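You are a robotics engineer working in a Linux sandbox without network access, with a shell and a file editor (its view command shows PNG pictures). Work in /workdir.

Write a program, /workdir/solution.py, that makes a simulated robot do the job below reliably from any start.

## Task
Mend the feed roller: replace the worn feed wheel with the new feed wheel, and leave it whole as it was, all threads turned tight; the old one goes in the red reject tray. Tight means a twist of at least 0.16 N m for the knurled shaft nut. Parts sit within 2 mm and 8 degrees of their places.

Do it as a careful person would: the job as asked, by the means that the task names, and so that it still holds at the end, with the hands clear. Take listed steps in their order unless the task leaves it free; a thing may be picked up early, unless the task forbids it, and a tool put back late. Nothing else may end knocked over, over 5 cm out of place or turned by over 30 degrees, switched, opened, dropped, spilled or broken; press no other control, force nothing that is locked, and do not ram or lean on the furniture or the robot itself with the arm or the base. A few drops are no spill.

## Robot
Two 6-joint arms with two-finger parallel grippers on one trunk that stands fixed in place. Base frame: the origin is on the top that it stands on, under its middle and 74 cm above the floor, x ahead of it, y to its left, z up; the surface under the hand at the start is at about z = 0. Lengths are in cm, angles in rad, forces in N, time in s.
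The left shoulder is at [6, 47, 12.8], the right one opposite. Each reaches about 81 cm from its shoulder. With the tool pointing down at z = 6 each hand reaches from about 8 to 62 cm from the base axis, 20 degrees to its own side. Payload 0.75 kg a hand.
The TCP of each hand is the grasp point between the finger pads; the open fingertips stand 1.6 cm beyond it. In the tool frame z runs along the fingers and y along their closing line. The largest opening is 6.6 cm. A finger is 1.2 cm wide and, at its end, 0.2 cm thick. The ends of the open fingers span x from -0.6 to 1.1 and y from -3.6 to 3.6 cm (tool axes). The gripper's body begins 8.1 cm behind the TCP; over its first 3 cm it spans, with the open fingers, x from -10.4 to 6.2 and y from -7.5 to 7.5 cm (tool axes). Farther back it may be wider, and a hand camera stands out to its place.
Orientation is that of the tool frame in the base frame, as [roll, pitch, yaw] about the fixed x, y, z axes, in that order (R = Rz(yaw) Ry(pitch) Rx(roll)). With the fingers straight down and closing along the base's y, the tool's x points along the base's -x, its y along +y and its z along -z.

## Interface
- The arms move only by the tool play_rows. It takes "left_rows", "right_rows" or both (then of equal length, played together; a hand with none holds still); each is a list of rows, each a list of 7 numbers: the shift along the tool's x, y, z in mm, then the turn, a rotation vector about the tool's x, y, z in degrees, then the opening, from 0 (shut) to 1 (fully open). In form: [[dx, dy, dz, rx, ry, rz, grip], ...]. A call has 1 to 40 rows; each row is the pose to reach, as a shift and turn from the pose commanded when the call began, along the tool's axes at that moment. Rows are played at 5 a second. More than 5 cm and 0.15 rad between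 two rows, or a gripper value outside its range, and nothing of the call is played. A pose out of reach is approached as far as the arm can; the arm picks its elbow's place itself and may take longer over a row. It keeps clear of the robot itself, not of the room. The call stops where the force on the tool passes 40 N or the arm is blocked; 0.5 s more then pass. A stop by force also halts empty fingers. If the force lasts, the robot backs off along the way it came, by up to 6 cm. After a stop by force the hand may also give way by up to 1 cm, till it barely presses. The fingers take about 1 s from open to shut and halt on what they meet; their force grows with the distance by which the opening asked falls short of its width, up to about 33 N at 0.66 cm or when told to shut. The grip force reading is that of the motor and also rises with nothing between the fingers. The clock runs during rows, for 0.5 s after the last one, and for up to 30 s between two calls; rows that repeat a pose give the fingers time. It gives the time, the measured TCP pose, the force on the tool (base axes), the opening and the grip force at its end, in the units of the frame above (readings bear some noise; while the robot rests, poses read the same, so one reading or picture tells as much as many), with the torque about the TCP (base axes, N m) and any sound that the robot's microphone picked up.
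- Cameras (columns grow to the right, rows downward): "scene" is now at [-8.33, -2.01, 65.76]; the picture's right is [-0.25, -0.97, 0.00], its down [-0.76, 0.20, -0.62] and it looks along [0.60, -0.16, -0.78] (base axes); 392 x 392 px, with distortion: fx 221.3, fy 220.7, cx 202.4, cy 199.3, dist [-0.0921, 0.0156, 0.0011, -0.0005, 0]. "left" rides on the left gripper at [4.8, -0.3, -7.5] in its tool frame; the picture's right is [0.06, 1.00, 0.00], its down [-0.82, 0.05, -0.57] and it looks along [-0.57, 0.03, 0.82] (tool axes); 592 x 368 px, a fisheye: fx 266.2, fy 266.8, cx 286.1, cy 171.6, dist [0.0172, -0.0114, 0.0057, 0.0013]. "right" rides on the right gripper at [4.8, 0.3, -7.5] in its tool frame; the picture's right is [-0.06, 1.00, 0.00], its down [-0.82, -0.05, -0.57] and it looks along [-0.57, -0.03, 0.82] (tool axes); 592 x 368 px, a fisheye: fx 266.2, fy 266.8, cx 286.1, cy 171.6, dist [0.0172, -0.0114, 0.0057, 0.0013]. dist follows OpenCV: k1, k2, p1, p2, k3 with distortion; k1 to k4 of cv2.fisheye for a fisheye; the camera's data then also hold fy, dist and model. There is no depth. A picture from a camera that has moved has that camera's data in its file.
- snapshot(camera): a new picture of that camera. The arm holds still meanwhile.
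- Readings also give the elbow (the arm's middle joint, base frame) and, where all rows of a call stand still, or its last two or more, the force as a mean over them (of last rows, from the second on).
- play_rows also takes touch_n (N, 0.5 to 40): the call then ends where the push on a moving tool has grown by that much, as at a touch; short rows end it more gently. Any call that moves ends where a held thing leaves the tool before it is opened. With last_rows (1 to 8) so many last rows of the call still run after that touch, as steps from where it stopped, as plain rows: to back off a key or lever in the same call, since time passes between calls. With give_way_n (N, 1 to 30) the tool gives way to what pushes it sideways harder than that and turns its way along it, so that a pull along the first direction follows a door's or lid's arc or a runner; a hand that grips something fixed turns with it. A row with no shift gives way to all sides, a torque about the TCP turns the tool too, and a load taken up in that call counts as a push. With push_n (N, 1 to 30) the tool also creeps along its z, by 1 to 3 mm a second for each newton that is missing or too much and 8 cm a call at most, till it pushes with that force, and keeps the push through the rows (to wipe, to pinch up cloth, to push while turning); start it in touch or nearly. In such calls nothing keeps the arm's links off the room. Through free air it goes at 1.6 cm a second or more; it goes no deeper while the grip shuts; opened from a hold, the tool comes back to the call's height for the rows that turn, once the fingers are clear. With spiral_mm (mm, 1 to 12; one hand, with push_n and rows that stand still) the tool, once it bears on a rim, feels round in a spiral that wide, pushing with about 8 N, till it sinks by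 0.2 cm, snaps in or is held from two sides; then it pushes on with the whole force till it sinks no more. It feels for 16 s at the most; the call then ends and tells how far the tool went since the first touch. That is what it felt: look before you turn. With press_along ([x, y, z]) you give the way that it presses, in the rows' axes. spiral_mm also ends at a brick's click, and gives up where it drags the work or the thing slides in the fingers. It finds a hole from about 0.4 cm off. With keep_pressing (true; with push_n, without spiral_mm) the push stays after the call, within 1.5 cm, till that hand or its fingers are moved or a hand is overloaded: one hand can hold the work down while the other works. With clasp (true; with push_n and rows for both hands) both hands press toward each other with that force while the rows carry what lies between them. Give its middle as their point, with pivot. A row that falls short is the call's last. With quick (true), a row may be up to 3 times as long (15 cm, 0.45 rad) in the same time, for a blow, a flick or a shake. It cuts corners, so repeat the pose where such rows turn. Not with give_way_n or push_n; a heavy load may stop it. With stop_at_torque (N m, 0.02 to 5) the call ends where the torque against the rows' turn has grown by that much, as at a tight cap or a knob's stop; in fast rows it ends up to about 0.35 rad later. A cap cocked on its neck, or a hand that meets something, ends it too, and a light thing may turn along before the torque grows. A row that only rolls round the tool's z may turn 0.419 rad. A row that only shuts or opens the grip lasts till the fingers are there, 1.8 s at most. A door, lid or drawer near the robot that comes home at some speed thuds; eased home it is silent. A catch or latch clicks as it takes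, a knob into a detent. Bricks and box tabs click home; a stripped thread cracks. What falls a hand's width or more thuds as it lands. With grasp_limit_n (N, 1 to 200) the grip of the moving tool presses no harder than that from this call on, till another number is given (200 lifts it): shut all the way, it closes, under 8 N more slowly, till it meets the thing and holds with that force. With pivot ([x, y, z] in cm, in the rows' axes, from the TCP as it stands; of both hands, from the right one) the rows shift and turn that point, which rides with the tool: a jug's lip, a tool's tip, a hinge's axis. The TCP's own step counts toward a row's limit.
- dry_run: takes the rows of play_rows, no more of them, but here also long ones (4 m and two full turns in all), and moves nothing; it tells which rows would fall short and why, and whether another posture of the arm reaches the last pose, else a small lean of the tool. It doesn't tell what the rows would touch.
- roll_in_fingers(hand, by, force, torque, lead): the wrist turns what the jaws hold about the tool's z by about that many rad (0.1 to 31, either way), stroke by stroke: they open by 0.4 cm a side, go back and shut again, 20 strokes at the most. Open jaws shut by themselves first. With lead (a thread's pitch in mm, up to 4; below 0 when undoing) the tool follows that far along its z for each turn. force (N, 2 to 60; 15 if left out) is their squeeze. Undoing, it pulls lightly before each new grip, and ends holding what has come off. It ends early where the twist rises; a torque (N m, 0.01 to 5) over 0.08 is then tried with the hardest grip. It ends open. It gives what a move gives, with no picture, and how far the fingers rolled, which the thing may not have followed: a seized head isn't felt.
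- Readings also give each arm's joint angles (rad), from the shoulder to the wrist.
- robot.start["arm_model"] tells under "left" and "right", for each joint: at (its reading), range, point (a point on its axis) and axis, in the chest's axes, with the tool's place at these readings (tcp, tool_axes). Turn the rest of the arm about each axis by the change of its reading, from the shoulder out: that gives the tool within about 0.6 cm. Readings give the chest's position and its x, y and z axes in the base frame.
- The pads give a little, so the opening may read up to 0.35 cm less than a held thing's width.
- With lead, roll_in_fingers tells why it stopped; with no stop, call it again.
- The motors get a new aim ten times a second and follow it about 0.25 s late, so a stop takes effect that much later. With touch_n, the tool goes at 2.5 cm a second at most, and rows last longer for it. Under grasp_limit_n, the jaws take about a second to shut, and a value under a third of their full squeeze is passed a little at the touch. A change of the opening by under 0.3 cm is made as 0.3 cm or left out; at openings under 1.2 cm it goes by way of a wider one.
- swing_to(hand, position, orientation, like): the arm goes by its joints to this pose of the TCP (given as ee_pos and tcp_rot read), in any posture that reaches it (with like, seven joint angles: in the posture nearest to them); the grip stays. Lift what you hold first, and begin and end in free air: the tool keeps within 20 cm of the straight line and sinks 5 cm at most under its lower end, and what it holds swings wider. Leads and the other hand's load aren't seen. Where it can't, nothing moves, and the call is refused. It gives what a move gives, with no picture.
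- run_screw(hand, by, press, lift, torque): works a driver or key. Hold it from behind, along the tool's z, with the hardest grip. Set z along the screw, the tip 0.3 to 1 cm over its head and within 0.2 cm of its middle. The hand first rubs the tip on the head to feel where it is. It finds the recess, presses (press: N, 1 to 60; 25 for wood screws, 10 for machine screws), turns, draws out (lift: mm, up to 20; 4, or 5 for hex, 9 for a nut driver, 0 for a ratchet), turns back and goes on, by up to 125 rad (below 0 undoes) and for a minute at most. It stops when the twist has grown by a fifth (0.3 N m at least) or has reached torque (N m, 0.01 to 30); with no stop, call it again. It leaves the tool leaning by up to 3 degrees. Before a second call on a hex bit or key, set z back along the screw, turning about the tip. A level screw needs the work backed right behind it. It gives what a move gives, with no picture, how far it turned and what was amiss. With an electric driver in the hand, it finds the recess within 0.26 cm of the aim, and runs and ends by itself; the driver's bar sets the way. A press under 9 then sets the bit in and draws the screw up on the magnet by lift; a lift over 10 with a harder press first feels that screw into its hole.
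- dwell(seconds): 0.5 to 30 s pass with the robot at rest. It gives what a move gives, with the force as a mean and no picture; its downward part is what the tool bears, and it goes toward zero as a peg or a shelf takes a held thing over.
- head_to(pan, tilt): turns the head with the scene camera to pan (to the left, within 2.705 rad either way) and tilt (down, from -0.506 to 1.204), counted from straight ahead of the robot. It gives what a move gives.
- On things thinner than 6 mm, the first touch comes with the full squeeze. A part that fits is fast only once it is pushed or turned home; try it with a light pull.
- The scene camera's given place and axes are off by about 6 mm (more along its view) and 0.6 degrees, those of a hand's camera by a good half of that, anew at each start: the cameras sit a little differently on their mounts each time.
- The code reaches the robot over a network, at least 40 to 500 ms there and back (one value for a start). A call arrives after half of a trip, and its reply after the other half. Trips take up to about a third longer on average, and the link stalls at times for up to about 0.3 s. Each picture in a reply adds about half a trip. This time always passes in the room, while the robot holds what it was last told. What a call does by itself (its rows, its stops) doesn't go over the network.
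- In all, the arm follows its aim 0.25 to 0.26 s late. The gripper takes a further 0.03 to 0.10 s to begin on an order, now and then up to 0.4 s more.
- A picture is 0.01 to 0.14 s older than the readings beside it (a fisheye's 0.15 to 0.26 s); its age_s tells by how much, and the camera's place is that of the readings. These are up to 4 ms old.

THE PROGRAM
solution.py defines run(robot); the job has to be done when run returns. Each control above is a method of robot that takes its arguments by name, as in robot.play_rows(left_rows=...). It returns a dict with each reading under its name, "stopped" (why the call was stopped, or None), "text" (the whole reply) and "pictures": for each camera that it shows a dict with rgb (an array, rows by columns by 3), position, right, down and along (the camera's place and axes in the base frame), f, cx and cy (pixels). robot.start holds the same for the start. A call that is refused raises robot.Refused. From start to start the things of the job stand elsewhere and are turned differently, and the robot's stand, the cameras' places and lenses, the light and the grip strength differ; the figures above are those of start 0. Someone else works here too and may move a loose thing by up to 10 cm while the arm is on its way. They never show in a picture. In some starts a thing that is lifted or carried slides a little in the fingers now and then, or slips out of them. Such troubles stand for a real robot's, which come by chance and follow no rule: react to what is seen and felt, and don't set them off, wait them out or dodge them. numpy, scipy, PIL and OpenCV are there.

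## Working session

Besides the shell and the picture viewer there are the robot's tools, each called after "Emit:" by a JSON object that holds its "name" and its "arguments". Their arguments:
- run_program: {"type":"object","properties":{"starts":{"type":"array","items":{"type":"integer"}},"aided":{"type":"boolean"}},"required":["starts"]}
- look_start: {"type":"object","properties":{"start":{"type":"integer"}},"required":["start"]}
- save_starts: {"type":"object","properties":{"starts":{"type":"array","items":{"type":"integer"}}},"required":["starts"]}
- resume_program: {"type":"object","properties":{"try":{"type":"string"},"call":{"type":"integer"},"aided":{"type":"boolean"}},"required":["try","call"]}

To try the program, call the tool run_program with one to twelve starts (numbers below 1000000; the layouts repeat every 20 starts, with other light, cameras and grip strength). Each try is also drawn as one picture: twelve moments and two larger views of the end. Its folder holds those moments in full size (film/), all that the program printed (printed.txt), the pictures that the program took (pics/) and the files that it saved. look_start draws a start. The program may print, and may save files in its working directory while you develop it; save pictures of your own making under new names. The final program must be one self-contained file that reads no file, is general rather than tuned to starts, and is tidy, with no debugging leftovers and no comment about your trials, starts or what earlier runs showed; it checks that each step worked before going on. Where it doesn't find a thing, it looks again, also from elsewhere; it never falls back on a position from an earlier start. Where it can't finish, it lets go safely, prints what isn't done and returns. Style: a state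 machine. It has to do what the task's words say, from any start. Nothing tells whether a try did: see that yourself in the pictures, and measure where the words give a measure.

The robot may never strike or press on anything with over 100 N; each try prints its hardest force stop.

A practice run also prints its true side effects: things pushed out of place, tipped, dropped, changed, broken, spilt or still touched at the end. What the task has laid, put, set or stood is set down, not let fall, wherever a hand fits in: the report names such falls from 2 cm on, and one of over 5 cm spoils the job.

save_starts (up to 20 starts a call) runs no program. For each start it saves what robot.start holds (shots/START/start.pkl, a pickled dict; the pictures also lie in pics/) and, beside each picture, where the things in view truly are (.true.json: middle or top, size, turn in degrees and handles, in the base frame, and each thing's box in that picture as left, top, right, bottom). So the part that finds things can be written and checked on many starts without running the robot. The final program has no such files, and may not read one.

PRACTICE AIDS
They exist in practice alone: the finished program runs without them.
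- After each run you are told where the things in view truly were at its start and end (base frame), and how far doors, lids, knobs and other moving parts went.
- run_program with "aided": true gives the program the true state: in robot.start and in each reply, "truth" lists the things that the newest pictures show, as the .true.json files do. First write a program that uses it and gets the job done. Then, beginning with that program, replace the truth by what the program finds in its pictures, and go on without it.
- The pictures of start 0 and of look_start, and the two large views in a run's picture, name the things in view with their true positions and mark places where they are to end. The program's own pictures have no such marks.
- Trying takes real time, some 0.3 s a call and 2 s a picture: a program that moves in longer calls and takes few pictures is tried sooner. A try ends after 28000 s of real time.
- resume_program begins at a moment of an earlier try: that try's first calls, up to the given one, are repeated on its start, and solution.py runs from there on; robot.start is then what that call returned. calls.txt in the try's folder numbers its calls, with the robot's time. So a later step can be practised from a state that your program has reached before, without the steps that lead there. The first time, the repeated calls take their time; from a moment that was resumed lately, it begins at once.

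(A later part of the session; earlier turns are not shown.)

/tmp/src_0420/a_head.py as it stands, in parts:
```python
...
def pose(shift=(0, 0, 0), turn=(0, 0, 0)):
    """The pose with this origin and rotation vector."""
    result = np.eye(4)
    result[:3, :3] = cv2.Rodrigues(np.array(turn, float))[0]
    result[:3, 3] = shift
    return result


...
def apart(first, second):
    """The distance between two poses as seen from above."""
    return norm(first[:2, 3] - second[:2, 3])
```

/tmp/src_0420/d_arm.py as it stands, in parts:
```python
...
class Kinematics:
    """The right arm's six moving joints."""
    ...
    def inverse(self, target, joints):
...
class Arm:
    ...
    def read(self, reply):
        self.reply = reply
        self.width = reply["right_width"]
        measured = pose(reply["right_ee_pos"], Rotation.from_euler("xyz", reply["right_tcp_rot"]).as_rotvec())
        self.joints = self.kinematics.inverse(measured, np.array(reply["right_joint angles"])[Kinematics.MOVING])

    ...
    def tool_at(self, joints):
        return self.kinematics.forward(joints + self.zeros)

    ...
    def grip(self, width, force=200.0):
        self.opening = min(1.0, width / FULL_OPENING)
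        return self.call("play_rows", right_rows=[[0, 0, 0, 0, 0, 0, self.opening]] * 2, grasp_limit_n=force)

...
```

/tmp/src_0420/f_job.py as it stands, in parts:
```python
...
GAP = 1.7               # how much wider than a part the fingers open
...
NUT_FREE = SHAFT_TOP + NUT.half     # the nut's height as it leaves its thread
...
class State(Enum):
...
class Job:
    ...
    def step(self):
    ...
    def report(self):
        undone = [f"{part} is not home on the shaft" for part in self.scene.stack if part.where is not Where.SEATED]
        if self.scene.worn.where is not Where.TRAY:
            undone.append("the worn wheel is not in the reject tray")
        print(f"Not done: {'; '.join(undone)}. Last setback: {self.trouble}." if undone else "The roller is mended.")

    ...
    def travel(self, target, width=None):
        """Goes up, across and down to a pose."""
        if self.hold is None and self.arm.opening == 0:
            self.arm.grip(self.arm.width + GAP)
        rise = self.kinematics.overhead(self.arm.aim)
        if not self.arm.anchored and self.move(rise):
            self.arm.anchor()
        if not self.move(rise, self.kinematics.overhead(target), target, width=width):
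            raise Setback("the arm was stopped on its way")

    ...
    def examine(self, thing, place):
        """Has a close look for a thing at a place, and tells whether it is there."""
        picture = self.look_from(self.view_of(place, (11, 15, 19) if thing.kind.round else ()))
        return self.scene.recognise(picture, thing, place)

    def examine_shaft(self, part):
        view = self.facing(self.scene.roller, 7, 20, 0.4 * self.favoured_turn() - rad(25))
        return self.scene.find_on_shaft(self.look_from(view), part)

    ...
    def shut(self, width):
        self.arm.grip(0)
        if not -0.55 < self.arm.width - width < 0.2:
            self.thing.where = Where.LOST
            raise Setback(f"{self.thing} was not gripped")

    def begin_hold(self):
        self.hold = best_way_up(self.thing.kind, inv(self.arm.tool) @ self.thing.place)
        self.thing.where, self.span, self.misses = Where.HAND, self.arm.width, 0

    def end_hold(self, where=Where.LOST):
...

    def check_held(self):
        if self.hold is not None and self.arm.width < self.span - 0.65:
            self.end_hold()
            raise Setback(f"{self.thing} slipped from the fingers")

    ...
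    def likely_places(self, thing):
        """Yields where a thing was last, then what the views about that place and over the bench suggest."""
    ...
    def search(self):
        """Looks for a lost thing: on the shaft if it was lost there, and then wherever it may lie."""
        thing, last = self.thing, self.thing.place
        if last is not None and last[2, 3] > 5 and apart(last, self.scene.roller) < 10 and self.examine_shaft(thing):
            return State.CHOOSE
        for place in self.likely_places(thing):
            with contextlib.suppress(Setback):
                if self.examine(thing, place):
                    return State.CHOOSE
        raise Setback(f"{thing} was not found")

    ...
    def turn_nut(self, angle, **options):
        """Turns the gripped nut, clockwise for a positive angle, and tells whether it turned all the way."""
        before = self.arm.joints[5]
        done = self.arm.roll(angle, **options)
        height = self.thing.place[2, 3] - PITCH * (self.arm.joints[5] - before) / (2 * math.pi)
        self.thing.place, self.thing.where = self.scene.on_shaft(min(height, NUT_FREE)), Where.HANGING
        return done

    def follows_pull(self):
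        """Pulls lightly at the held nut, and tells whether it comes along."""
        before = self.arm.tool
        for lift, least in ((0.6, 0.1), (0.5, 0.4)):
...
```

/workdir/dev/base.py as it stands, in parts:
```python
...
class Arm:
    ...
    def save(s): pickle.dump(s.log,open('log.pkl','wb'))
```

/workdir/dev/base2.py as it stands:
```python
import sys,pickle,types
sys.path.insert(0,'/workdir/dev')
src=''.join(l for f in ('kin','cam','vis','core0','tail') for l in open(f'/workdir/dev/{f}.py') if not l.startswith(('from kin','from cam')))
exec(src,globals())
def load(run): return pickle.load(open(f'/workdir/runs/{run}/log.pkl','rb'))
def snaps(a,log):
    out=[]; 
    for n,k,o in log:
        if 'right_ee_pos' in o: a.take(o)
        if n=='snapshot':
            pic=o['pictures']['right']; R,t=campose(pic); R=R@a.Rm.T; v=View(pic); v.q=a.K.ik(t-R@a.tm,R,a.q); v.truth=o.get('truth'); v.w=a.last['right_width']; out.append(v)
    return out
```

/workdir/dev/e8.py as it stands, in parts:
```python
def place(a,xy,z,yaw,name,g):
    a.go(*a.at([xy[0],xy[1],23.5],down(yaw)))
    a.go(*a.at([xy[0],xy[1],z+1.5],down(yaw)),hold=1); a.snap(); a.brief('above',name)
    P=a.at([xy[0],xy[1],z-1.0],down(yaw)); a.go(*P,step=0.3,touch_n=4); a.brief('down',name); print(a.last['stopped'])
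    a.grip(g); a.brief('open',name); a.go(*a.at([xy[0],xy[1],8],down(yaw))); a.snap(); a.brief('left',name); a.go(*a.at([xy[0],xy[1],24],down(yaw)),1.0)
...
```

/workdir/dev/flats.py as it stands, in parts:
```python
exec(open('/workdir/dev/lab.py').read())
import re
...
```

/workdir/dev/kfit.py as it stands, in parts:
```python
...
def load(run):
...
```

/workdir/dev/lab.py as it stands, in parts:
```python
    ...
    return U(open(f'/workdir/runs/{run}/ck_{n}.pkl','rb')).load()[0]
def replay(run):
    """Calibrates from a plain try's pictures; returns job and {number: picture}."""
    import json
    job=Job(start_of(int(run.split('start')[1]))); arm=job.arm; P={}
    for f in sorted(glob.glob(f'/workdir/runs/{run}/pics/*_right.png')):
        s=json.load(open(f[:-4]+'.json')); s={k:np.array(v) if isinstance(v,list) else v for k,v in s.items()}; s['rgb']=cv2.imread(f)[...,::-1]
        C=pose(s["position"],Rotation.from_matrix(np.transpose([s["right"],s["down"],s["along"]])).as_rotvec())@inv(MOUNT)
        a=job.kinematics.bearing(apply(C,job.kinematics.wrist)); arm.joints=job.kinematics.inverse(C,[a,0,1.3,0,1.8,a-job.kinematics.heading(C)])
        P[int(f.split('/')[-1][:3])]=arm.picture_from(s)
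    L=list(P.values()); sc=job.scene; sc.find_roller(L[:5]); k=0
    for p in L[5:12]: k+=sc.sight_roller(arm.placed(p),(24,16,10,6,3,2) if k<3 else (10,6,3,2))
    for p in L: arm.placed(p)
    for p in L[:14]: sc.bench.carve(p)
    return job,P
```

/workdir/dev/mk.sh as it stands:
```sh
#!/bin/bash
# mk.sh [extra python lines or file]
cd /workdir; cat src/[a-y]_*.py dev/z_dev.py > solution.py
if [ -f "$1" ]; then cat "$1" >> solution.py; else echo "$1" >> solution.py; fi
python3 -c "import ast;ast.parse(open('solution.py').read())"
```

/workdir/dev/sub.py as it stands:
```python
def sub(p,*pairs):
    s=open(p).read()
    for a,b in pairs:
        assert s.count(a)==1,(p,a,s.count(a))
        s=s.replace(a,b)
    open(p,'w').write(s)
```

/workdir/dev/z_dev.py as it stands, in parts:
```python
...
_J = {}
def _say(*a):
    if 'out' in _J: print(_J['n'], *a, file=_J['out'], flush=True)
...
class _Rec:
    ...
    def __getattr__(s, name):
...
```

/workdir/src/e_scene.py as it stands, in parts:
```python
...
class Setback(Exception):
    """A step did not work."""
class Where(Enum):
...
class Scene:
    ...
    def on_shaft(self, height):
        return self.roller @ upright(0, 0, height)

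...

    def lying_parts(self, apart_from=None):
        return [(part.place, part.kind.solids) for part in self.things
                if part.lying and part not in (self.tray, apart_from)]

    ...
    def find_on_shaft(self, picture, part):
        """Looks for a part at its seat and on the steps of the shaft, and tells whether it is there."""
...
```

```bash
cd /workdir; python - <<'E'
import glob,json
from PIL import Image, ImageDraw
P=sorted(glob.glob('runs/046_start1327/pics/*_right.json')); print(len(P))
print(' '.join(f"{p.split('/')[-1][:3]}:"+'%.0f,%.0f,%.0f'%tuple(json.load(open(p))['position']) for p in P[10:45]))
ims=[]
for p in P[9:21]:
    im=Image.open(p[:-5]+'.png').convert('RGB').crop((100,0,480,340)).point(lambda v:int(255*(v/255)**0.8)); ImageDraw.Draw(im).text((3,3),p.split('/')[-1][:3],fill=(0,255,0)); ims.append(im)
M=Image.new('RGB',(380*4,340*3))
for k,im in enumerate(ims): M.paste(im,(k%4*380,k//4*340))
M.save('/tmp/a.png')
E
awk 'NR>40 && NR<215 {printf "%s%s%.1f ",$1,($4=="snapshot"?"S":substr($4,1,1)),$2-t} {t=$2}' runs/046_start1327/calls.txt
```

```text
277
045:28,-14,33 049:33,-15,31 053:37,-14,31 057:20,-18,18 100:44,-14,22 100:33,-3,18 101:18,-35,39 101:41,-12,22 101:42,-14,22 102:31,-22,39 102:41,-15,22 102:21,1,18 103:37,-36,39 103:33,-4,18 103:34,-5,18 104:18,-17,40 104:40,-18,31 105:36,-21,39 105:27,-34,31 105:32,-17,39 106:32,-37,18 106:32,-37,31 106:22,-13,31 106:27,-27,39 107:44,-15,22 107:43,-13,22 108:43,-17,31 108:26,-27,40 109:44,-14,22 109:39,-6,18 109:18,-35,40 110:43,-13,22 110:41,-11,22 110:31,-22,39 111:42,-15,22
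41p7.6 42d1.1 43S0.2 44p4.3 45d1.1 46S0.2 47p7.7 48p1.7 49p1.0 50p1.1 51p1.5 52p4.0 53p1.7 54p3.4 55p0.8 56p1.1 57p1.5 58p4.0 59p1.3 60p3.3 61p0.8 62p1.1 63p1.5 64p4.0 65p1.3 66p3.2 67p0.9 68p1.5 69p4.0 70p2.1 71p3.3 72p0.9 73p1.4 74p4.1 75p1.7 76p3.4 77p0.8 78p1.1 79p1.0 80p1.5 81p4.1 82p1.4 83p1.1 84p2.1 85p3.4 86p1.0 87p1.1 88p1.4 89p4.1 90p1.5 91p0.8 92p2.1 93p3.3 94p0.9 95p1.4 96p4.1 97p1.4 98p1.3 99p0.9 100p3.1 101p1.7 102p0.8 103s0.9 104p6.3 105d1.2 106d1.1 107S0.1 108p5.5 109p1.7 110p1.5 111p2.7 112p1.4 113p1.3 114p0.9 115p1.9 116s0.9 117p3.5 118d1.1 119d1.2 120S0.1 121p2.9 122p1.7 123p1.3 124p1.7 125d1.1 126S0.2 127p5.3 128d1.2 129S0.1 130p2.7 131d1.1 132S0.2 133p4.2 134d1.1 135S0.2 136p7.7 137d1.1 138d1.2 139S0.1 140p5.1 141d1.1 142d1.2 143S0.1 144p3.8 145d1.2 146S0.1 147p5.2 148d1.1 149S0.2 150p6.1 151d1.1 152S0.2 153p5.8 154d1.2 155d1.1 156d1.2 157S0.1 158p6.0 159d1.1 160S0.2 161p4.9 162d1.1 163S0.2 164p4.8 165d1.1 166d1.2 167S0.1 168p3.8 169d1.2 170d1.1 171d1.2 172d1.1 173S0.2 174p3.3 175d1.2 176d1.1 177S0.2 178p3.5 179d1.1 180S0.2 181p5.7 182d1.2 183S0.1 184p6.1 185d1.1 186d1.2 187S0.1 188p5.8 189d1.1 190d1.2 191S0.1 192p3.9 193d1.2 194d1.1 195S0.2 196p3.9 197d1.2 198S0.1 199p4.2 200d1.1 201S0.2 202p2.5 203d1.2 204d1.1 205S0.2 206p5.9 207d1.2 208S0.1 209p7.6 210d1.1 211d1.2 212S0.1 213p2.7 214d1.1 
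```

View /tmp/a.png

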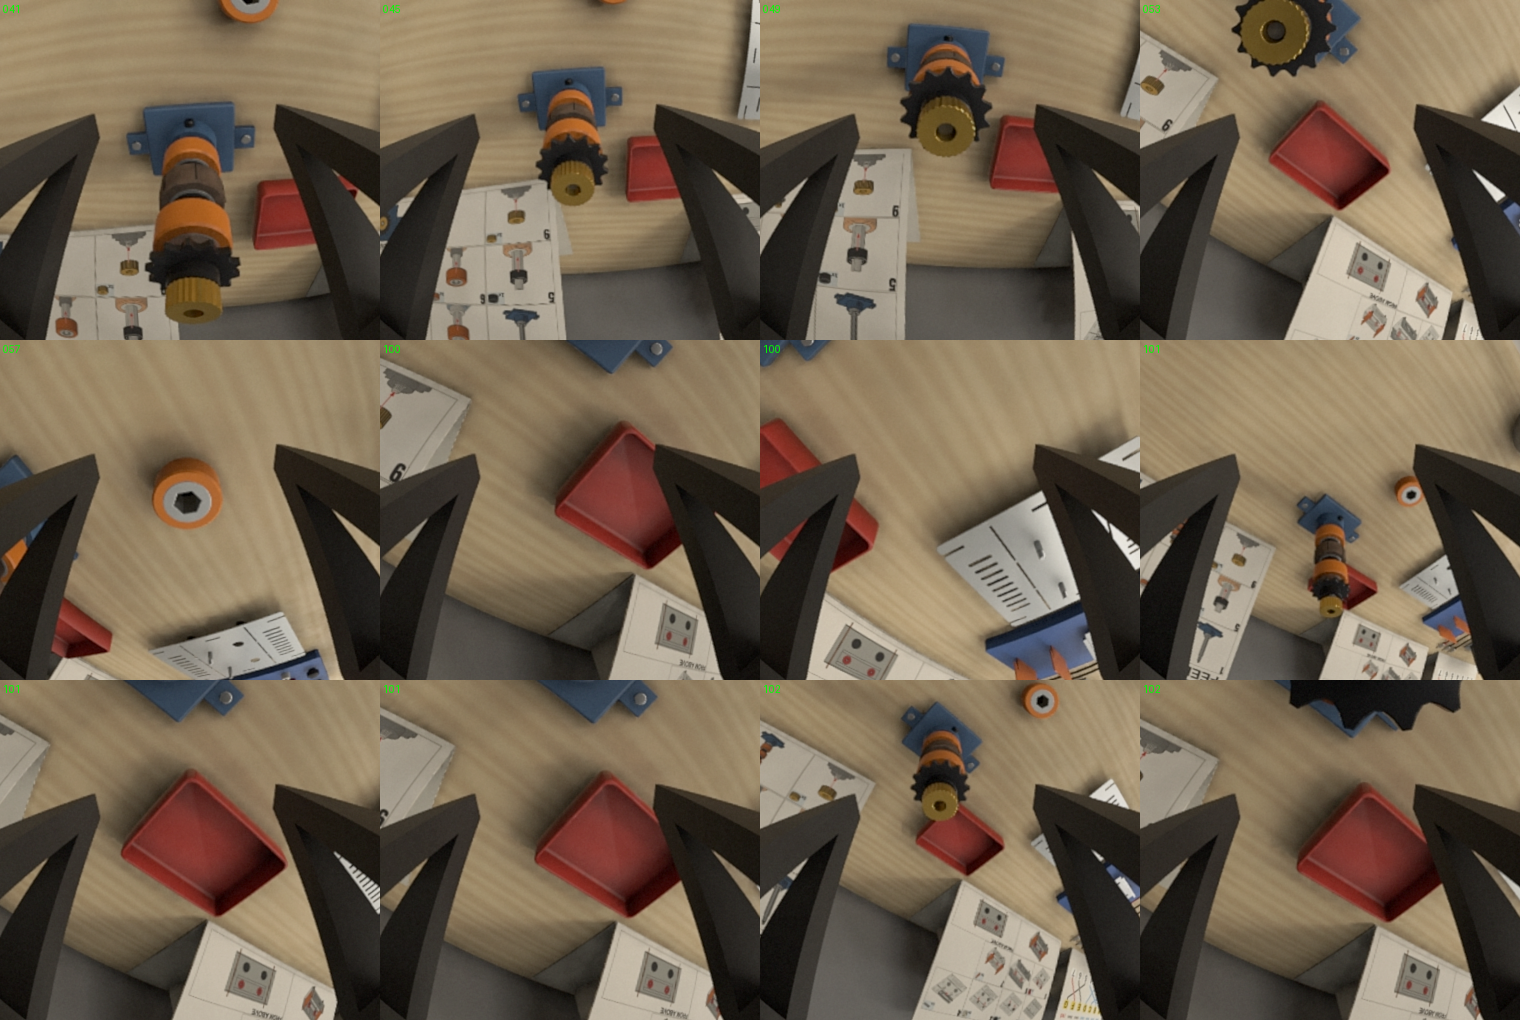

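```bash
cd /workdir; python - <<'E'
import glob,json
from PIL import Image, ImageDraw
num=lambda p:int(p.split('/')[-1].split('_')[0])
P=sorted(glob.glob('runs/046_start1327/pics/*_right.json'),key=num)
print(' '.join(f"{num(p)}:"+'%.0f,%.0f,%.0f'%tuple(json.load(open(p))['position']) for p in P[13:24]))
ims=[]
for p in P[14:18]:
    im=Image.open(p[:-5]+'.png').convert('RGB').crop((150,40,430,340)).resize((420,450),Image.BICUBIC).point(lambda v:int(255*(v/255)**0.8)); ImageDraw.Draw(im).text((3,3),str(num(p)),fill=(0,255,0)); ims.append(im)
M=Image.new('RGB',(420*4,450))
for k,im in enumerate(ims): M.paste(im,(k*420,0))
M.save('/tmp/a.png')
E
cat dev/z_dev.py
```

```text
57:20,-18,18 133:29,-18,28 148:24,-29,16 155:24,-29,16 158:32,-37,19 162:32,-37,31 165:22,-12,31 170:27,-27,39 174:42,-12,22 178:43,-13,23 181:43,-17,31


# ================= development harness (not part of the final program)
import pickle as _pk, sys as _s, types as _t, time as _time, traceback as _tb
np.set_printoptions(precision=2, suppress=True, linewidth=200)
_J = {}
def _say(*a):
    if 'out' in _J: print(_J['n'], *a, file=_J['out'], flush=True)
def _truth(kind, near):
    T = _J.get('truth') or []; job = _J['job']
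    key = {'nut': 'shaft nut', 'worn feed wheel': 'worn'}.get(kind.name.replace('upturned ', ''), kind.name.replace('upturned ', ''))
    c = [t for t in T if key in t['name'] and 'centre' in t and (kind is WORN_WHEEL or 'worn' not in t['name'])]
    if not c or 'base' not in _J: return ''
    rel = inv(job.scene.roller) @ near
    t = min(c, key=lambda t: norm(np.array(t['centre']) - _J['base'] - rel[:3, 3]))
    return f"err {rel[:3,3] - (np.array(t['centre']) - _J['base'])} yawerr {math.degrees(wrap(yaw_of(rel) - rad(t['yaw'] + 90), kind.period)) if kind.period else 0:.1f} ttilt {t['tilt']}"
def _rel(W):
    rel = inv(_J['job'].scene.roller) @ W
    return f"{rel[:3,3]} yaw {math.degrees(yaw_of(rel)):.1f} tilt {math.degrees(tilt_of(rel)):.1f}"
def _held():
    job = _J['job']; r = job.arm.reply; s = f"F {r['right_wrist_force']} Mz {r['right_moment'][2]} w {r['right_width']} {'STOP' if r['stopped'] else ''}"
    if job.hold is None: return s
    W = job.arm.tool @ job.hold
    return f"part {_rel(W)} {s} {_truth(job.thing.kind, W)}"
def _after(cls, name, f):
    inner = getattr(cls, name)
    def g(self, *a, **k):
        o = inner(self, *a, **k)
        if 'out' in _J: f(self, o, *a, **k)
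        return o
    setattr(cls, name, g)
_best_of = best_of
def best_of(p, fits):
    o = _best_of(p, fits); top = sorted(fits, key=lambda f: -f.count * f.support)[:2]
    if 'out' in _J: _say('  fits', [f'{f.kind.name} {f.support:.2f}/{f.count}/{f.share:.2f}/L{f.kind.likeness(p, f.pose):.2f}' for f in top], 'NONE' if o is None else _rel(p.camera @ o.pose) + ' ' + _truth(o.kind, p.camera @ o.pose))
    return o
_after(Calibration, 'add', lambda c, o, fit, joints=None: joints is not None and _say(f'  sight {fit.support:.2f} {fit.count}'))
_after(Scene, 'sight_roller', lambda s, o, *a: o or _say('  sight FAILED'))
_after(Job, 'measure_hold', lambda j, o, p: _say('  hold', o, j.hold[:3, 3], f'crooked {math.degrees(tilt_of(DOWN @ j.hold)):.1f}', _held()))
_after(Job, 'pass_step', lambda j, o, place, level: _say('  step', level, o, _held()))
_after(Job, 'follows_pull', lambda j, o: _say('  pull', o, _held()))
_after(Job, 'turn_nut', lambda j, o, angle, **k: abs(angle) > 1 and _say('  stroke', o, f'{j.thing.place[2,3]:.2f} j6 {j.arm.joints[5]:.2f}', _held(), _truth(NUT, j.thing.place)))
_after(Arm, 'twist', lambda a, o: _say(f'  twist {o:.3f} j6 {a.joints[5]:.2f} w {a.width}'))
_after(Job, 'shut', lambda j, o, w: j.state.name in ('FETCH', 'TAKE_OFF') and _say('  shut', _held()))
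def _room(s, o, options, width, taken=None):
    k = s.arm.kinematics; cost = [c for c, t in options if t is o][0]
    _say(f"  plan {o[:3,3]} turn {math.degrees(wrap(k.heading(o) - k.bearing(o[:3,3]))):.0f} lean {math.degrees(tilt_of(DOWN @ o)):.0f} cost {cost:.2f} room {s.surroundings(taken).gauge()(k.sweep(o, width)):.2f}")
_after(Scene, 'roomiest', _room)
def _wrap_end():
    inner = Job.end_hold
    def g(self, *a): _say('  end_hold', _held()); return inner(self, *a)
    Job.end_hold = g
    take = Scene.take_in
    def h(self, p):
        v = {t: t.kind.absence(p, inv(p.camera) @ t.place) for t in self.things if t.lying}
        for t, a in v.items():
            if a > 0.5 * t.kind.gone: _say('  absence', t, f'{a:.2f}', _truth(t.kind, t.place))
        take(self, p)
    Scene.take_in = h
_wrap_end()
class _Rec:
    def __init__(s, robot): s._r = robot; s.start = robot.start; s.Refused = robot.Refused
    def __getattr__(s, name):
        def f(**k):
            o = getattr(s._r, name)(**k); _J['n'] += 1
            if 'truth' in o: _J['truth'] = o['truth']
            job = _J.get('job'); ex = {}
            if job is not None: ex = dict(state=job.state.name, part=job.thing and job.thing.kind.name, hold=job.hold, zeros=job.arm.zeros.copy(), mount=job.arm.mount, roller=job.scene.roller, goal=job.arm.goal.copy(), command=job.arm.command.copy(), width=job.arm.width, joints=job.arm.joints.copy(), things=[(t.kind.name, t.where.name, t.place, t.seat) for t in job.scene.things])
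            if o.get('stopped'): _say('  STOP', o['stopped'][:110])
            for x in o:
                if 'sound' in x or 'heard' in x: _say('  SOUND', o[x])
            _J['log'].append((_J['n'], name, k, {x: y for x, y in o.items() if x != 'text' or o.get('stopped')}, ex)); return o
        return f
class _Pick(_pk.Pickler):
    def persistent_id(s, o):
        if isinstance(o, Kind): return [k for k, v in globals().items() if v is o][0]
        if isinstance(o, _Rec): return 'robot'
        if isinstance(o, (State, Where)): return f'{type(o).__name__}.{o.name}'
class _Unpick(_pk.Unpickler):
    def persistent_load(s, i): return _J['rec'] if i == 'robot' else eval(i)
def run(robot):
    rec = _Rec(robot); _J.clear(); _J.update(n=0, log=[], rec=rec, truth=robot.start.get('truth'), out=open('dev.txt', 'w')); t0 = _time.time(); notes = []
    if RESUME:
        job, _J['n'], b = _Unpick(open(f'/workdir/runs/{RESUME[0]}/ck_{RESUME[1]}.pkl', 'rb')).load()
        if b is not None: _J['base'] = b
    else:
        job = Job(rec); _J['log'].append((0, 'start', {}, robot.start, {}))
    _J['job'] = job; inner = Job.step
    def step(self):
        if 'base' not in _J:
            for t in _J.get('truth') or []:
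                if 'shaft nut' in t['name'] and 'centre' in t: _J['base'] = np.r_[t['centre'][:2], 0]
        if self.state.name == 'CHOOSE' or self.state.name in ('RUN_DOWN', 'TIGHTEN'):
            with open(f"ck_{_J['n']}.pkl", 'wb') as f: _Pick(f).dump((self, _J['n'], _J.get('base')))
        if self.state.name != 'CHOOSE': _say(f"== {self.state.name} {self.thing or ''} t={self.arm.reply['time']} real={_time.time() - t0:.0f}")
        if self.state.name == 'SURVEY': _say('  cal', self.scene.calibration.values.round(3).tolist())
        if STOP and STOP(self): return State.DONE
        last, self.trouble, state = self.trouble, None, self.state
        o = inner(self)
        if self.trouble: _say('!! SETBACK', self.trouble); notes.append(f"{_J['n']}:{state.name}:{self.trouble}")
        self.trouble = self.trouble or last
        return o
    Job.step = step
    try:
        (EXPERIMENT or Job.run)(job)
    except Exception:
        print(_tb.format_exc()[-700:])
    finally:
        Job.step = inner
        print(f"calls {_J['n']} t={job.arm.reply['time']} real={_time.time() - t0:.0f}", *([] if EXPERIMENT else notes), sep='\n  ')
        _pk.dump((_J['log'], None), open('log.pkl', 'wb')); cv2.imwrite('bench.png', np.uint8(255 - 9 * job.scene.bench.heights)); _J.pop('out').close()
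RESUME = None; STOP = None; EXPERIMENT = None
_m = _t.ModuleType('sol'); _m.__dict__.update(globals()); _s.modules['sol'] = _m
for _v in list(globals().values()):
    if isinstance(_v, type) and _v.__module__ == __name__: _v.__module__ = 'sol'
```

View /tmp/a.png

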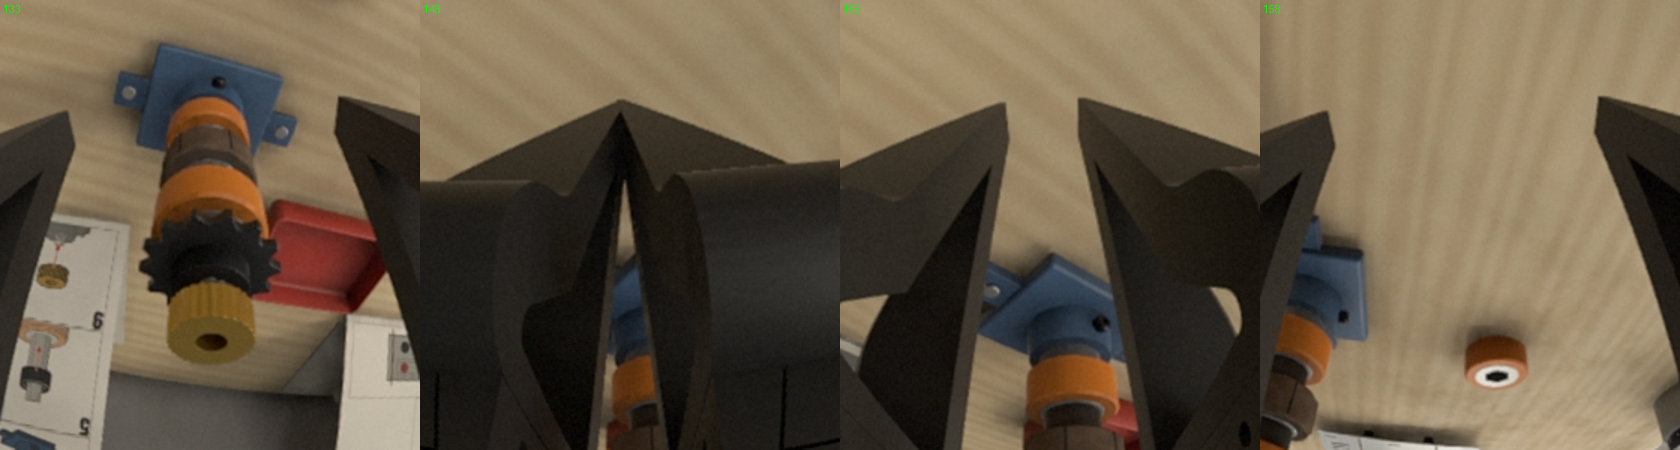

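```bash
cd /workdir; cp solution.py /tmp/solution_045.py; cat > solution.py <<'E'
def run(robot):
    s = robot.start
    print(s["stopped"], s["right_width"], s["right_ee_pos"], s["right_wrist_force"])
E
sed -i "s/for f in sorted(glob.glob(f'\/workdir\/runs\/{run}\/pics\/\*_right.png')):/for f in sorted(glob.glob(f'\/workdir\/runs\/{run}\/pics\/*_right.png'),key=lambda f:int(f.split('\/')[-1].split('_')[0]))[:most]:/; s/P\[int(f.split('\/')\[-1\]\[:3\])\]/P[int(f.split('\/')[-1].split('_')[0])]/; s/def replay(run):/def replay(run,most=None):/" dev/lab.py
python - <<'E'
exec(open('/workdir/dev/lab.py').read())
job,P=replay('046_start1327',30); sc=job.scene; nut=sc.stack[-1]; nut.where=Where.LOST; sc.tight=False
p=P[133]; print(sc.find_on_shaft(p,nut),nut.where,nut.place[:3,3])
E
```

```text
True Where.HANGING [ 39.825 -14.279  19.066]
```

Emit:
{"name": "resume_program", "arguments": {"try": "046_start1327", "call": 111}}

```text
start 1327: the program ran to its end; ended at 217 s after 0 calls; force stops 0; side effects: roll nut is still touched; picture: runs/047_start1327/film.png
truly, at the start (base frame, cm): feed wheel middle [39.6, -14.5, 5.6], turned -90.0 degrees; wheel spacer middle [39.6, -14.5, 7.6], turned -90.0 degrees; feed wheel middle [25.4, -8.9, 1.2], turned -48.0 degrees; wheel spacer middle [39.6, -14.5, 11.6], turned -90.0 degrees; feed wheel middle [39.6, -14.5, 13.6], turned -90.0 degrees; ball bearing middle [39.6, -14.5, 15.4], turned -90.0 degrees; chain sprocket middle [39.6, -14.5, 16.8], turned -90.0 degrees; knurled shaft nut middle [39.6, -14.5, 18.3], turned -90.0 degrees; worn feed wheel middle [39.6, -14.5, 9.6], turned -90.0 degrees; rail thumb nut middle [28.6, 41.5, 2.7], turned -90.0 degrees; terminal rail middle [34.1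, 39.0, 3.1], turned -90.0 degrees; rail thumb nut middle [28.6, 36.5, 2.7], turned -90.0 degrees; housing end plate middle [40.6, 39.0, 3.4], turned -90.0 degrees; cable grommet middle [23.9, 34.0, 2.7], turned -90.0 degrees; housing parts board middle [35.1, 39.0, 1.3], turned -90.0 degrees; housing end plate middle [46.1, 39.0, 3.4], turned -90.0 degrees
truly, at the end (base frame, cm): feed wheel middle [39.6, -14.5, 5.6], turned -90.0 degrees; wheel spacer middle [39.6, -14.5, 7.6], turned -90.0 degrees; feed wheel middle [25.4, -8.9, 1.2], turned -48.0 degrees; wheel spacer middle [39.6, -14.5, 11.6], turned -90.0 degrees; feed wheel middle [39.6, -14.5, 13.6], turned -90.0 degrees; ball bearing middle [39.6, -14.5, 15.4], turned -90.0 degrees; chain sprocket middle [39.6, -14.5, 16.8], turned -90.0 degrees; knurled shaft nut middle [39.6, -14.5, 19.0], turned -48.0 degrees; worn feed wheel middle [39.6, -14.5, 9.6], turned -90.0 degrees; reject tray middle [50.6, -0.5, 1.5], turned -90.0 degrees; rail thumb nut middle [28.6, 41.5, 2.7], turned -90.0 degrees; terminal rail middle [34.1, 39.0, 3.1], turned -90.0 degrees; rail thumb nut middle [28.6, 36.5, 2.7], turned -90.0 degrees; housing end plate middle [40.6, 39.0, 3.4], turned -90.0 degrees; cable grommet middle [23.9, 34.0, 2.7], turned -90.0 degrees; housing parts board middle [35.1, 39.0, 1.3], turned -90.0 degrees
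truly, parts that move: housing front flange turns from 0 (shut) to 110 (open) degrees: -0 at the start, -0 to -0 on the way, -0 at the end
stopped in row 8 (right hand): the held thing left the tool; the commanded pose is now the measured one 0.0 [38.2, -13.93, 20.71] [0.7, 0.6, 0.2]
```

```bash
cd /workdir; ls runs/047_start1327 runs/047_start1327/film runs/047_start1327/pics 2>/dev/null | head -30; python - <<'E'
from PIL import Image
im=Image.open('/workdir/runs/047_start1327/film.png'); print(im.size)
w,h=im.size; im.crop((0,int(h*0.55),w,h)).resize((int(w*0.8),int(h*0.45*0.8))).save('/tmp/a.png')
E
cat > solution.py <<'E'
def run(robot):
    s = robot.start
    print(s["stopped"], s["right_width"], s["right_ee_pos"], s["right_wrist_force"])
    robot.snapshot(camera="right"); robot.snapshot(camera="scene")
E
```

```text
runs/047_start1327:
calls.txt
film
film.png
printed.txt
solution.py

runs/047_start1327/film:
00_0s.png
01_17s.png
02_34s.png
03_54s.png
04_73s.png
05_92s.png
06_104s.png
07_122s.png
08_140s.png
09_166s.png
10_187s.png
11_217s.png
(1280, 1000)
```

View /tmp/a.png

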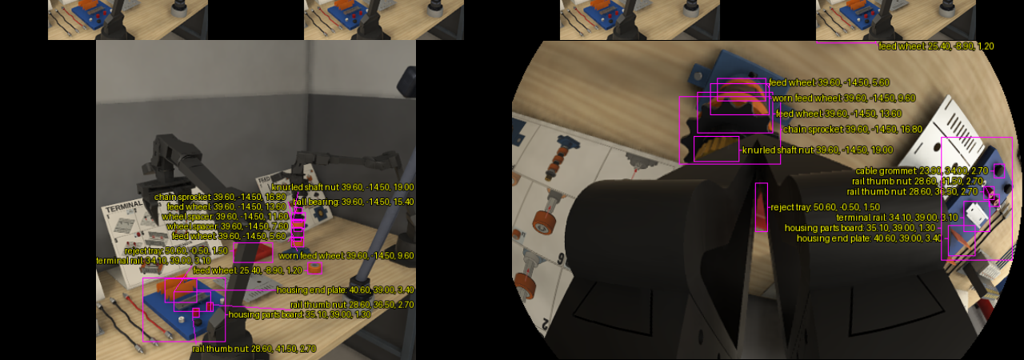

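Emit:
{"name": "resume_program", "arguments": {"try": "046_start1327", "call": 99}}

```text
start 1327: the program ran to its end; ended at 191 s after 2 calls; force stops 0; side effects: roll nut is still touched; picture: runs/048_start1327/film.png
truly, at the start (base frame, cm): feed wheel middle [39.6, -14.5, 5.6], turned -90.0 degrees; wheel spacer middle [39.6, -14.5, 7.6], turned -90.0 degrees; feed wheel middle [25.4, -8.9, 1.2], turned -48.0 degrees; wheel spacer middle [39.6, -14.5, 11.6], turned -90.0 degrees; feed wheel middle [39.6, -14.5, 13.6], turned -90.0 degrees; ball bearing middle [39.6, -14.5, 15.4], turned -90.0 degrees; chain sprocket middle [39.6, -14.5, 16.8], turned -90.0 degrees; knurled shaft nut middle [39.6, -14.5, 18.3], turned -90.0 degrees; worn feed wheel middle [39.6, -14.5, 9.6], turned -90.0 degrees; rail thumb nut middle [28.6, 41.5, 2.7], turned -90.0 degrees; terminal rail middle [34.1, 39.0, 3.1], turned -90.0 degrees; rail thumb nut middle [28.6, 36.5, 2.7], turned -90.0 degrees; housing end plate middle [40.6, 39.0, 3.4], turned -90.0 degrees; cable grommet middle [23.9, 34.0, 2.7], turned -90.0 degrees; housing parts board middle [35.1, 39.0, 1.3], turned -90.0 degrees; housing end plate middle [46.1, 39.0, 3.4], turned -90.0 degrees
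truly, at the end (base frame, cm): feed wheel middle [39.6, -14.5, 5.6], turned -90.0 degrees; wheel spacer middle [39.6, -14.5, 7.6], turned -90.0 degrees; feed wheel middle [25.4, -8.9, 1.2], turned -48.0 degrees; wheel spacer middle [39.6, -14.5, 11.6], turned -90.0 degrees; feed wheel middle [39.6, -14.5, 13.6], turned -90.0 degrees; ball bearing middle [39.6, -14.5, 15.4], turned -90.0 degrees; chain sprocket middle [39.6, -14.5, 16.8], turned -90.0 degrees; knurled shaft nut middle [39.6, -14.5, 20.4], turned 32.0 degrees; worn feed wheel middle [39.6, -14.5, 9.6], turned -90.0 degrees; red reject tray top [50.6, -0.5, 0.4], turned -90.0 degrees; reject tray middle [50.6, -0.5, 1.5], turned -90.0 degrees; rail thumb nut middle [28.6, 41.5, 2.7], turned -90.0 degrees; terminal rail middle [34.1, 39.0, 3.1], turned -90.0 degrees; rail thumb nut middle [28.6, 36.5, 2.7], turned -90.0 degrees; housing end plate middle [40.6, 39.0, 3.4], turned -90.0 degrees; cable grommet middle [23.9, 34.0, 2.7], turned -90.0 degrees
truly, parts that move: housing front flange turns from 0 (shut) to 110 (open) degrees: -0 at the start, -0 to -0 on the way, -0 at the end
None 2.9 [39.78, -14.77, 21.49] [-1.0, -1.1, -3.9]
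```

```bash
cd /workdir; cp /tmp/solution_045.py solution.py; python - <<'E'
import sys; sys.path.insert(0,'dev'); sys.dont_write_bytecode=True
from sub import sub
sub('src/f_job.py',
("""        if self.hold is None and self.arm.opening == 0:
            self.arm.grip(self.arm.width + GAP)
        rise""","""        if self.hold is None and self.arm.opening == 0 and self.arm.width > 0.3:
            self.arm.grip(self.arm.width + GAP)
        rise"""),
("""        self.arm.grip(0)
        if not -0.55 < self.arm.width - width < 0.2:
""","""        self.arm.grip(0)
        self.span = self.arm.width
        if not -0.55 < self.span - width < 0.2:
"""),
("""        self.thing.where, self.span, self.misses = Where.HAND, self.arm.width, 0
""","""        self.thing.where, self.misses = Where.HAND, 0
"""),
("""    def check_held(self):
        if self.hold is not None and self.arm.width < self.span - 0.65:
""","""    def emptied(self):
        \"\"\"Whether the fingers have shut past what they gripped.\"\"\"
        return self.arm.width < self.span - 0.65

    def check_held(self):
        if self.hold is not None and self.emptied():
"""),
("""        self.thing.place, self.thing.where = self.scene.on_shaft(min(height, NUT_FREE)), Where.HANGING
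        return done
""","""        self.thing.place, self.thing.where = self.scene.on_shaft(min(height, NUT_FREE)), Where.HANGING
        if self.emptied():
            self.thing.where = Where.LOST
            raise Setback("the nut slipped from the fingers")
        return done
"""),
("""        \"\"\"Looks for a lost thing: on the shaft if it was lost there, and then wherever it may lie.\"\"\"
        thing, last = self.thing, self.thing.place
        if last is not None and last[2, 3] > 5 and apart(last, self.scene.roller) < 10 and self.examine_shaft(thing):
            return State.CHOOSE
        for place in self.likely_places(thing):
            with contextlib.suppress(Setback):
                if self.examine(thing, place):
                    return State.CHOOSE
        raise""","""        \"\"\"Looks for a lost thing wherever it may lie, and on the shaft: there first, if it was lost there.\"\"\"
        thing, last = self.thing, self.thing.place
        lost_at_shaft = last is not None and last[2, 3] > 5 and apart(last, self.scene.roller) < 10
        if lost_at_shaft and self.examine_shaft(thing):
            return State.CHOOSE
        for place in self.likely_places(thing):
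            with contextlib.suppress(Setback):
                if self.examine(thing, place):
                    return State.CHOOSE
        if not lost_at_shaft and self.scene.seat_is_open(thing) and self.examine_shaft(thing):
            return State.CHOOSE
        raise"""))
sub('src/e_scene.py',
("""    def lying_parts(self, apart_from=None):""","""    def seat_is_open(self, thing):
        \"\"\"Whether a thing has a seat on the shaft with nothing on or above it.\"\"\"
        return thing.seat is not None and all(part.seat < thing.seat for part in self.things
                                              if part.where is Where.SEATED)

    def lying_parts(self, apart_from=None):"""))
E
cat dev/slips.py; cat dev/x_drop.py; python - <<'E'
import pickle,glob
lo=[];
for r in sorted(glob.glob('/workdir/runs/04[23]_*')):
    L,_=pickle.load(open(r+'/log.pkl','rb'))
    w=[o['right_width'] for n,name,k,o,ex in L if ex.get('state') in('UNSCREW','RUN_DOWN','TIGHTEN') and name=='play_rows' and k['right_rows'][-1][6]==0]
    lo.append((min(w),max(w)))
print(lo)
E
```

```text
import pickle,glob,sys,numpy as np
for r in sorted(glob.glob('/workdir/runs/0*/log.pkl')):
    if int(r.split('/')[-2][:3])<int(sys.argv[1]): continue
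    try: L,D=pickle.load(open(r,'rb'))
    except Exception as e: continue
    prev=None
    for i,e in enumerate(L):
        n,name,k,o=e[:4]; ex=e[4] if len(e)>4 else {}
        if 'left the tool' in (o.get('stopped') or '') and prev:
            part=ex.get('part'); T0=[t for t in prev['truth'] if 'centre' in t]; 
            nxt=[x[3] for x in L[i:i+14] if 'truth' in x[3]]
            key={'nut':'shaft nut'}.get(part,part) if part else ''
            a=[t for t in T0 if key in t['name']]; a=min(a,key=lambda t:np.linalg.norm(np.array(t['centre'])-prev['right_ee_pos'])) if a else None
            def pick(T):
                c=[t for t in T if 'centre' in t and a and t['name']==a['name'] and not any(u['name']==t['name'] and np.allclose(u['centre'],t['centre'],atol=.3) and u is not a for u in T0)]
                return [(t['centre'],t['tilt']) for t in c]
            rows=np.array(k.get('right_rows',[[0]*7]))
            print(r.split('/')[-2],n,ex.get('state'),part,'from',prev['right_ee_pos'],'stop',o['right_ee_pos'],o['stopped'][11:18],'/',len(rows),'->',pick(nxt[0]['truth']),pick(nxt[-1]['truth']) if pick(nxt[-1]['truth'])!=pick(nxt[0]['truth']) else '')
        if 'truth' in o and 'right_ee_pos' in o: prev=o
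def EXPERIMENT(job):
    s0=job.arm.robot.start; seed=int(abs(s0['right_ee_pos'][0]*1e3+s0['right_wrist_force'][0]*1e2+s0['pictures']['right']['f']*1e3))
    rng=np.random.default_rng(seed+SEED); kind=KINDS[seed%len(KINDS)]
    def truth(part):
        key={'nut':'shaft nut','worn feed wheel':'worn'}.get(kind.name,kind.name)
        c=[t for t in _J['truth'] if key in t['name'] and 'centre' in t and (kind is WORN_WHEEL or 'worn' not in t['name'])]
        c=[t for t in c if not any(o is not part and o.place is not None and o.kind is kind and norm(np.array(t['centre'])-_J['base']-(inv(job.scene.roller)@o.place)[:3,3])<0.8 for o in job.scene.things)]
        return [((np.array(t['centre'])-_J['base']).round(1).tolist(),t['tilt']) for t in c]
    while not (job.state in (State.PARK,State.DISCARD) and job.thing.kind is kind and job.hold is not None):
        job.state=job.step()
        if job.state is State.DONE: return
    part=job.thing; out=[]
    for k in range(DROPS):
        r,a=rng.uniform(*RADII),rng.uniform(0,2*math.pi); at=job.scene.roller[:3,3]+(r*math.cos(a),r*math.sin(a),CRUISE)
        job.visits.clear(); n0=_J['n']; _say('#### DROP',k,f'r {r:.1f} a {math.degrees(a):.0f}'); trail=[]; first=None
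        try:
            job.travel(hand_pose(at,job.kinematics.bearing(at)-0.4)); job.end_hold(); job.arm.grip(job.arm.width+GAP)
        except Setback: pass
        job.state=State.CHOOSE
        while job.state is not State.DONE:
            if job.state is State.CHOOSE and job.hold is None and not any(t.where in (Where.LOST,Where.ASTRAY,Where.HANGING) for t in job.scene.things):
                job.thing=part; job.state=State.FETCH if part.lying else State.TAKE_OFF
            if job.hold is not None and job.thing is part and part.kind is kind and job.held_well() and job.state is not State.CHOOSE and job.state is not State.GIVE_UP: break
            st=job.state; job.state=job.step()
            if st is not State.CHOOSE: trail.append(st.name[:2]+('' if job.thing is part else '*'))
            if st is State.SEARCH and first is None: first=(truth(part),part.where.name)
        print(f"{kind.name} {n0}+{_J['n']-n0} r{r:.1f}",first,' '.join(trail),'FAIL' if job.state is State.DONE else '')
        if job.state is State.DONE: return
    job.state=State.GIVE_UP; job.visits.clear()
    while job.state is not State.DONE: job.state=job.step()
SEED=1; DROPS=6; RADII=(2.0,8.0); KINDS=[NUT,SPROCKET,BEARING,WHEEL,SPACER,WORN_WHEEL]
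[(2.81, 2.89), (2.81, 2.92), (2.81, 2.89), (2.82, 2.91), (2.82, 2.9), (2.82, 2.9), (2.83, 2.9), (2.82, 2.9), (2.81, 2.9), (2.82, 2.91), (2.82, 2.9), (2.83, 2.9), (2.82, 2.9), (2.83, 2.91), (2.83, 2.9), (2.82, 2.9), (2.83, 2.9), (2.81, 2.9), (2.83, 2.92), (2.81, 2.9)]
```

```bash
cd /workdir; cat > dev/x_slip.py <<'E'
# lets go of the held thing at random moments, and reports it as the robot would
def EXPERIMENT(job):
    rec=job.arm.robot; s0=rec.start; seed=int(abs(s0['right_ee_pos'][0]*1e3+s0['pictures']['right']['f']*1e3))
    rng=np.random.default_rng(seed+SEED); inner=rec.__getattr__('play_rows'); done=[]; trail=[]
    def play_rows(**k):
        rows=k['right_rows']
        if len(done)<MOST and rows[-1][6]==0 and job.arm.width>1 and np.abs(np.array(rows)[:,:6]).max()>0 and rng.random()<RATE.get(job.state.name,0):
            m=int(rng.integers(1,len(rows)+1)); o=inner(**{**k,'right_rows':rows[:m]})
            if o['stopped']: return o
            w=job.arm.width; inner(right_rows=[[0]*6+[min(1,(w+1.0)/6.6)]]*3); o=inner(right_rows=[[0]*7]*2)
            at=job.arm.tool_at(job.arm.kinematics.inverse(pose(o['right_ee_pos'],Rotation.from_euler('xyz',o['right_tcp_rot']).as_rotvec()),np.array(o['right_joint angles'])[Kinematics.MOVING]))
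            done.append(f"{_J['n']}:{job.state.name}:{job.thing.kind.name}:r{apart(at,job.scene.roller):.0f}z{at[2,3]:.0f}w{o['right_width']:.1f}"); _say('#### LET GO',done[-1]); trail.append('!')
            return {**o,'stopped':'let go'}
        return inner(**k)
    rec.play_rows=play_rows
    while job.state is not State.DONE:
        st=job.state; job.state=job.step()
        if st is not State.CHOOSE: trail.append(st.name[:2]+('' if job.thing is None else job.thing.kind.name[:3]))
    print(done); _say(' '.join(trail)); job.report()
SEED=0; MOST=4
RATE=dict(UNSCREW=0.05,TAKE_OFF=0.05,PARK=0.025,DISCARD=0.15,FETCH=0.03,PUT_ON=0.04,SCREW_ON=0.2,RUN_DOWN=0.02,TIGHTEN=0.03)
E
dev/mk.sh ""
```

```text
(no output)
```

Emit:
{"name": "run_program", "arguments": {"starts": [1327], "aided": true}}

```text
start 1327: the program ran to its end; ended at 713 s after 370 calls; force stops 0; side effects: none; picture: runs/049_start1327/film.png
truly, at the start (base frame, cm): feed wheel middle [39.6, -14.5, 5.6], turned -90.0 degrees; wheel spacer middle [39.6, -14.5, 7.6], turned -90.0 degrees; feed wheel middle [25.4, -8.9, 1.2], turned -48.0 degrees; wheel spacer middle [39.6, -14.5, 11.6], turned -90.0 degrees; feed wheel middle [39.6, -14.5, 13.6], turned -90.0 degrees; ball bearing middle [39.6, -14.5, 15.4], turned -90.0 degrees; chain sprocket middle [39.6, -14.5, 16.8], turned -90.0 degrees; knurled shaft nut middle [39.6, -14.5, 18.3], turned -90.0 degrees; worn feed wheel middle [39.6, -14.5, 9.6], turned -90.0 degrees; rail thumb nut middle [28.6, 41.5, 2.7], turned -90.0 degrees; terminal rail middle [34.1, 39.0, 3.1], turned -90.0 degrees; rail thumb nut middle [28.6, 36.5, 2.7], turned -90.0 degrees; housing end plate middle [40.6, 39.0, 3.4], turned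 -90.0 degrees; cable grommet middle [23.9, 34.0, 2.7], turned -90.0 degrees; housing parts board middle [35.1, 39.0, 1.3], turned -90.0 degrees; housing end plate middle [46.1, 39.0, 3.4], turned -90.0 degrees
truly, at the end (base frame, cm): feed wheel middle [39.6, -14.5, 5.6], turned -90.0 degrees; wheel spacer middle [39.6, -14.5, 7.6], turned -90.0 degrees; feed wheel middle [39.6, -14.5, 9.6], turned -90.0 degrees; wheel spacer middle [39.6, -14.5, 11.6], turned -93.0 degrees; feed wheel middle [39.6, -14.5, 13.6], turned -91.0 degrees; ball bearing middle [39.6, -14.5, 15.4], turned -96.0 degrees; chain sprocket middle [39.6, -14.5, 16.8], turned -90.0 degrees; knurled shaft nut middle [39.6, -14.5, 18.3], turned 76.0 degrees; worn feed wheel middle [50.9, -0.5, 1.6], turned 92.0 degrees; rail thumb nut middle [28.6, 41.5, 2.7], turned -90.0 degrees; terminal rail middle [34.1, 39.0, 3.1], turned -90.0 degrees; rail thumb nut middle [28.6, 36.5, 2.7], turned -90.0 degrees; housing end plate middle [40.6, 39.0, 3.4], turned -90.0 degrees; cable grommet middle [23.9, 34.0, 2.7], turned -90.0 degrees; housing parts board middle [35.1, 39.0, 1.3], turned -90.0 degrees; housing end plate middle [46.1, 39.0, 3.4], turned -90.0 degrees
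truly, parts that move: housing front flange turns from 0 (shut) to 110 (open) degrees: -0 at the start, -0 to -0 on the way, -0 at the end; housing rear flange turns from 0 (shut) to 110 (open) degrees: -0 at the start, -0 to -0 on the way, -0 at the end
The roller is mended.
calls 370 t=712.5 real=605
```

```bash
cd /workdir; dev/mk.sh dev/x_slip.py
```

```text
(no output)
```

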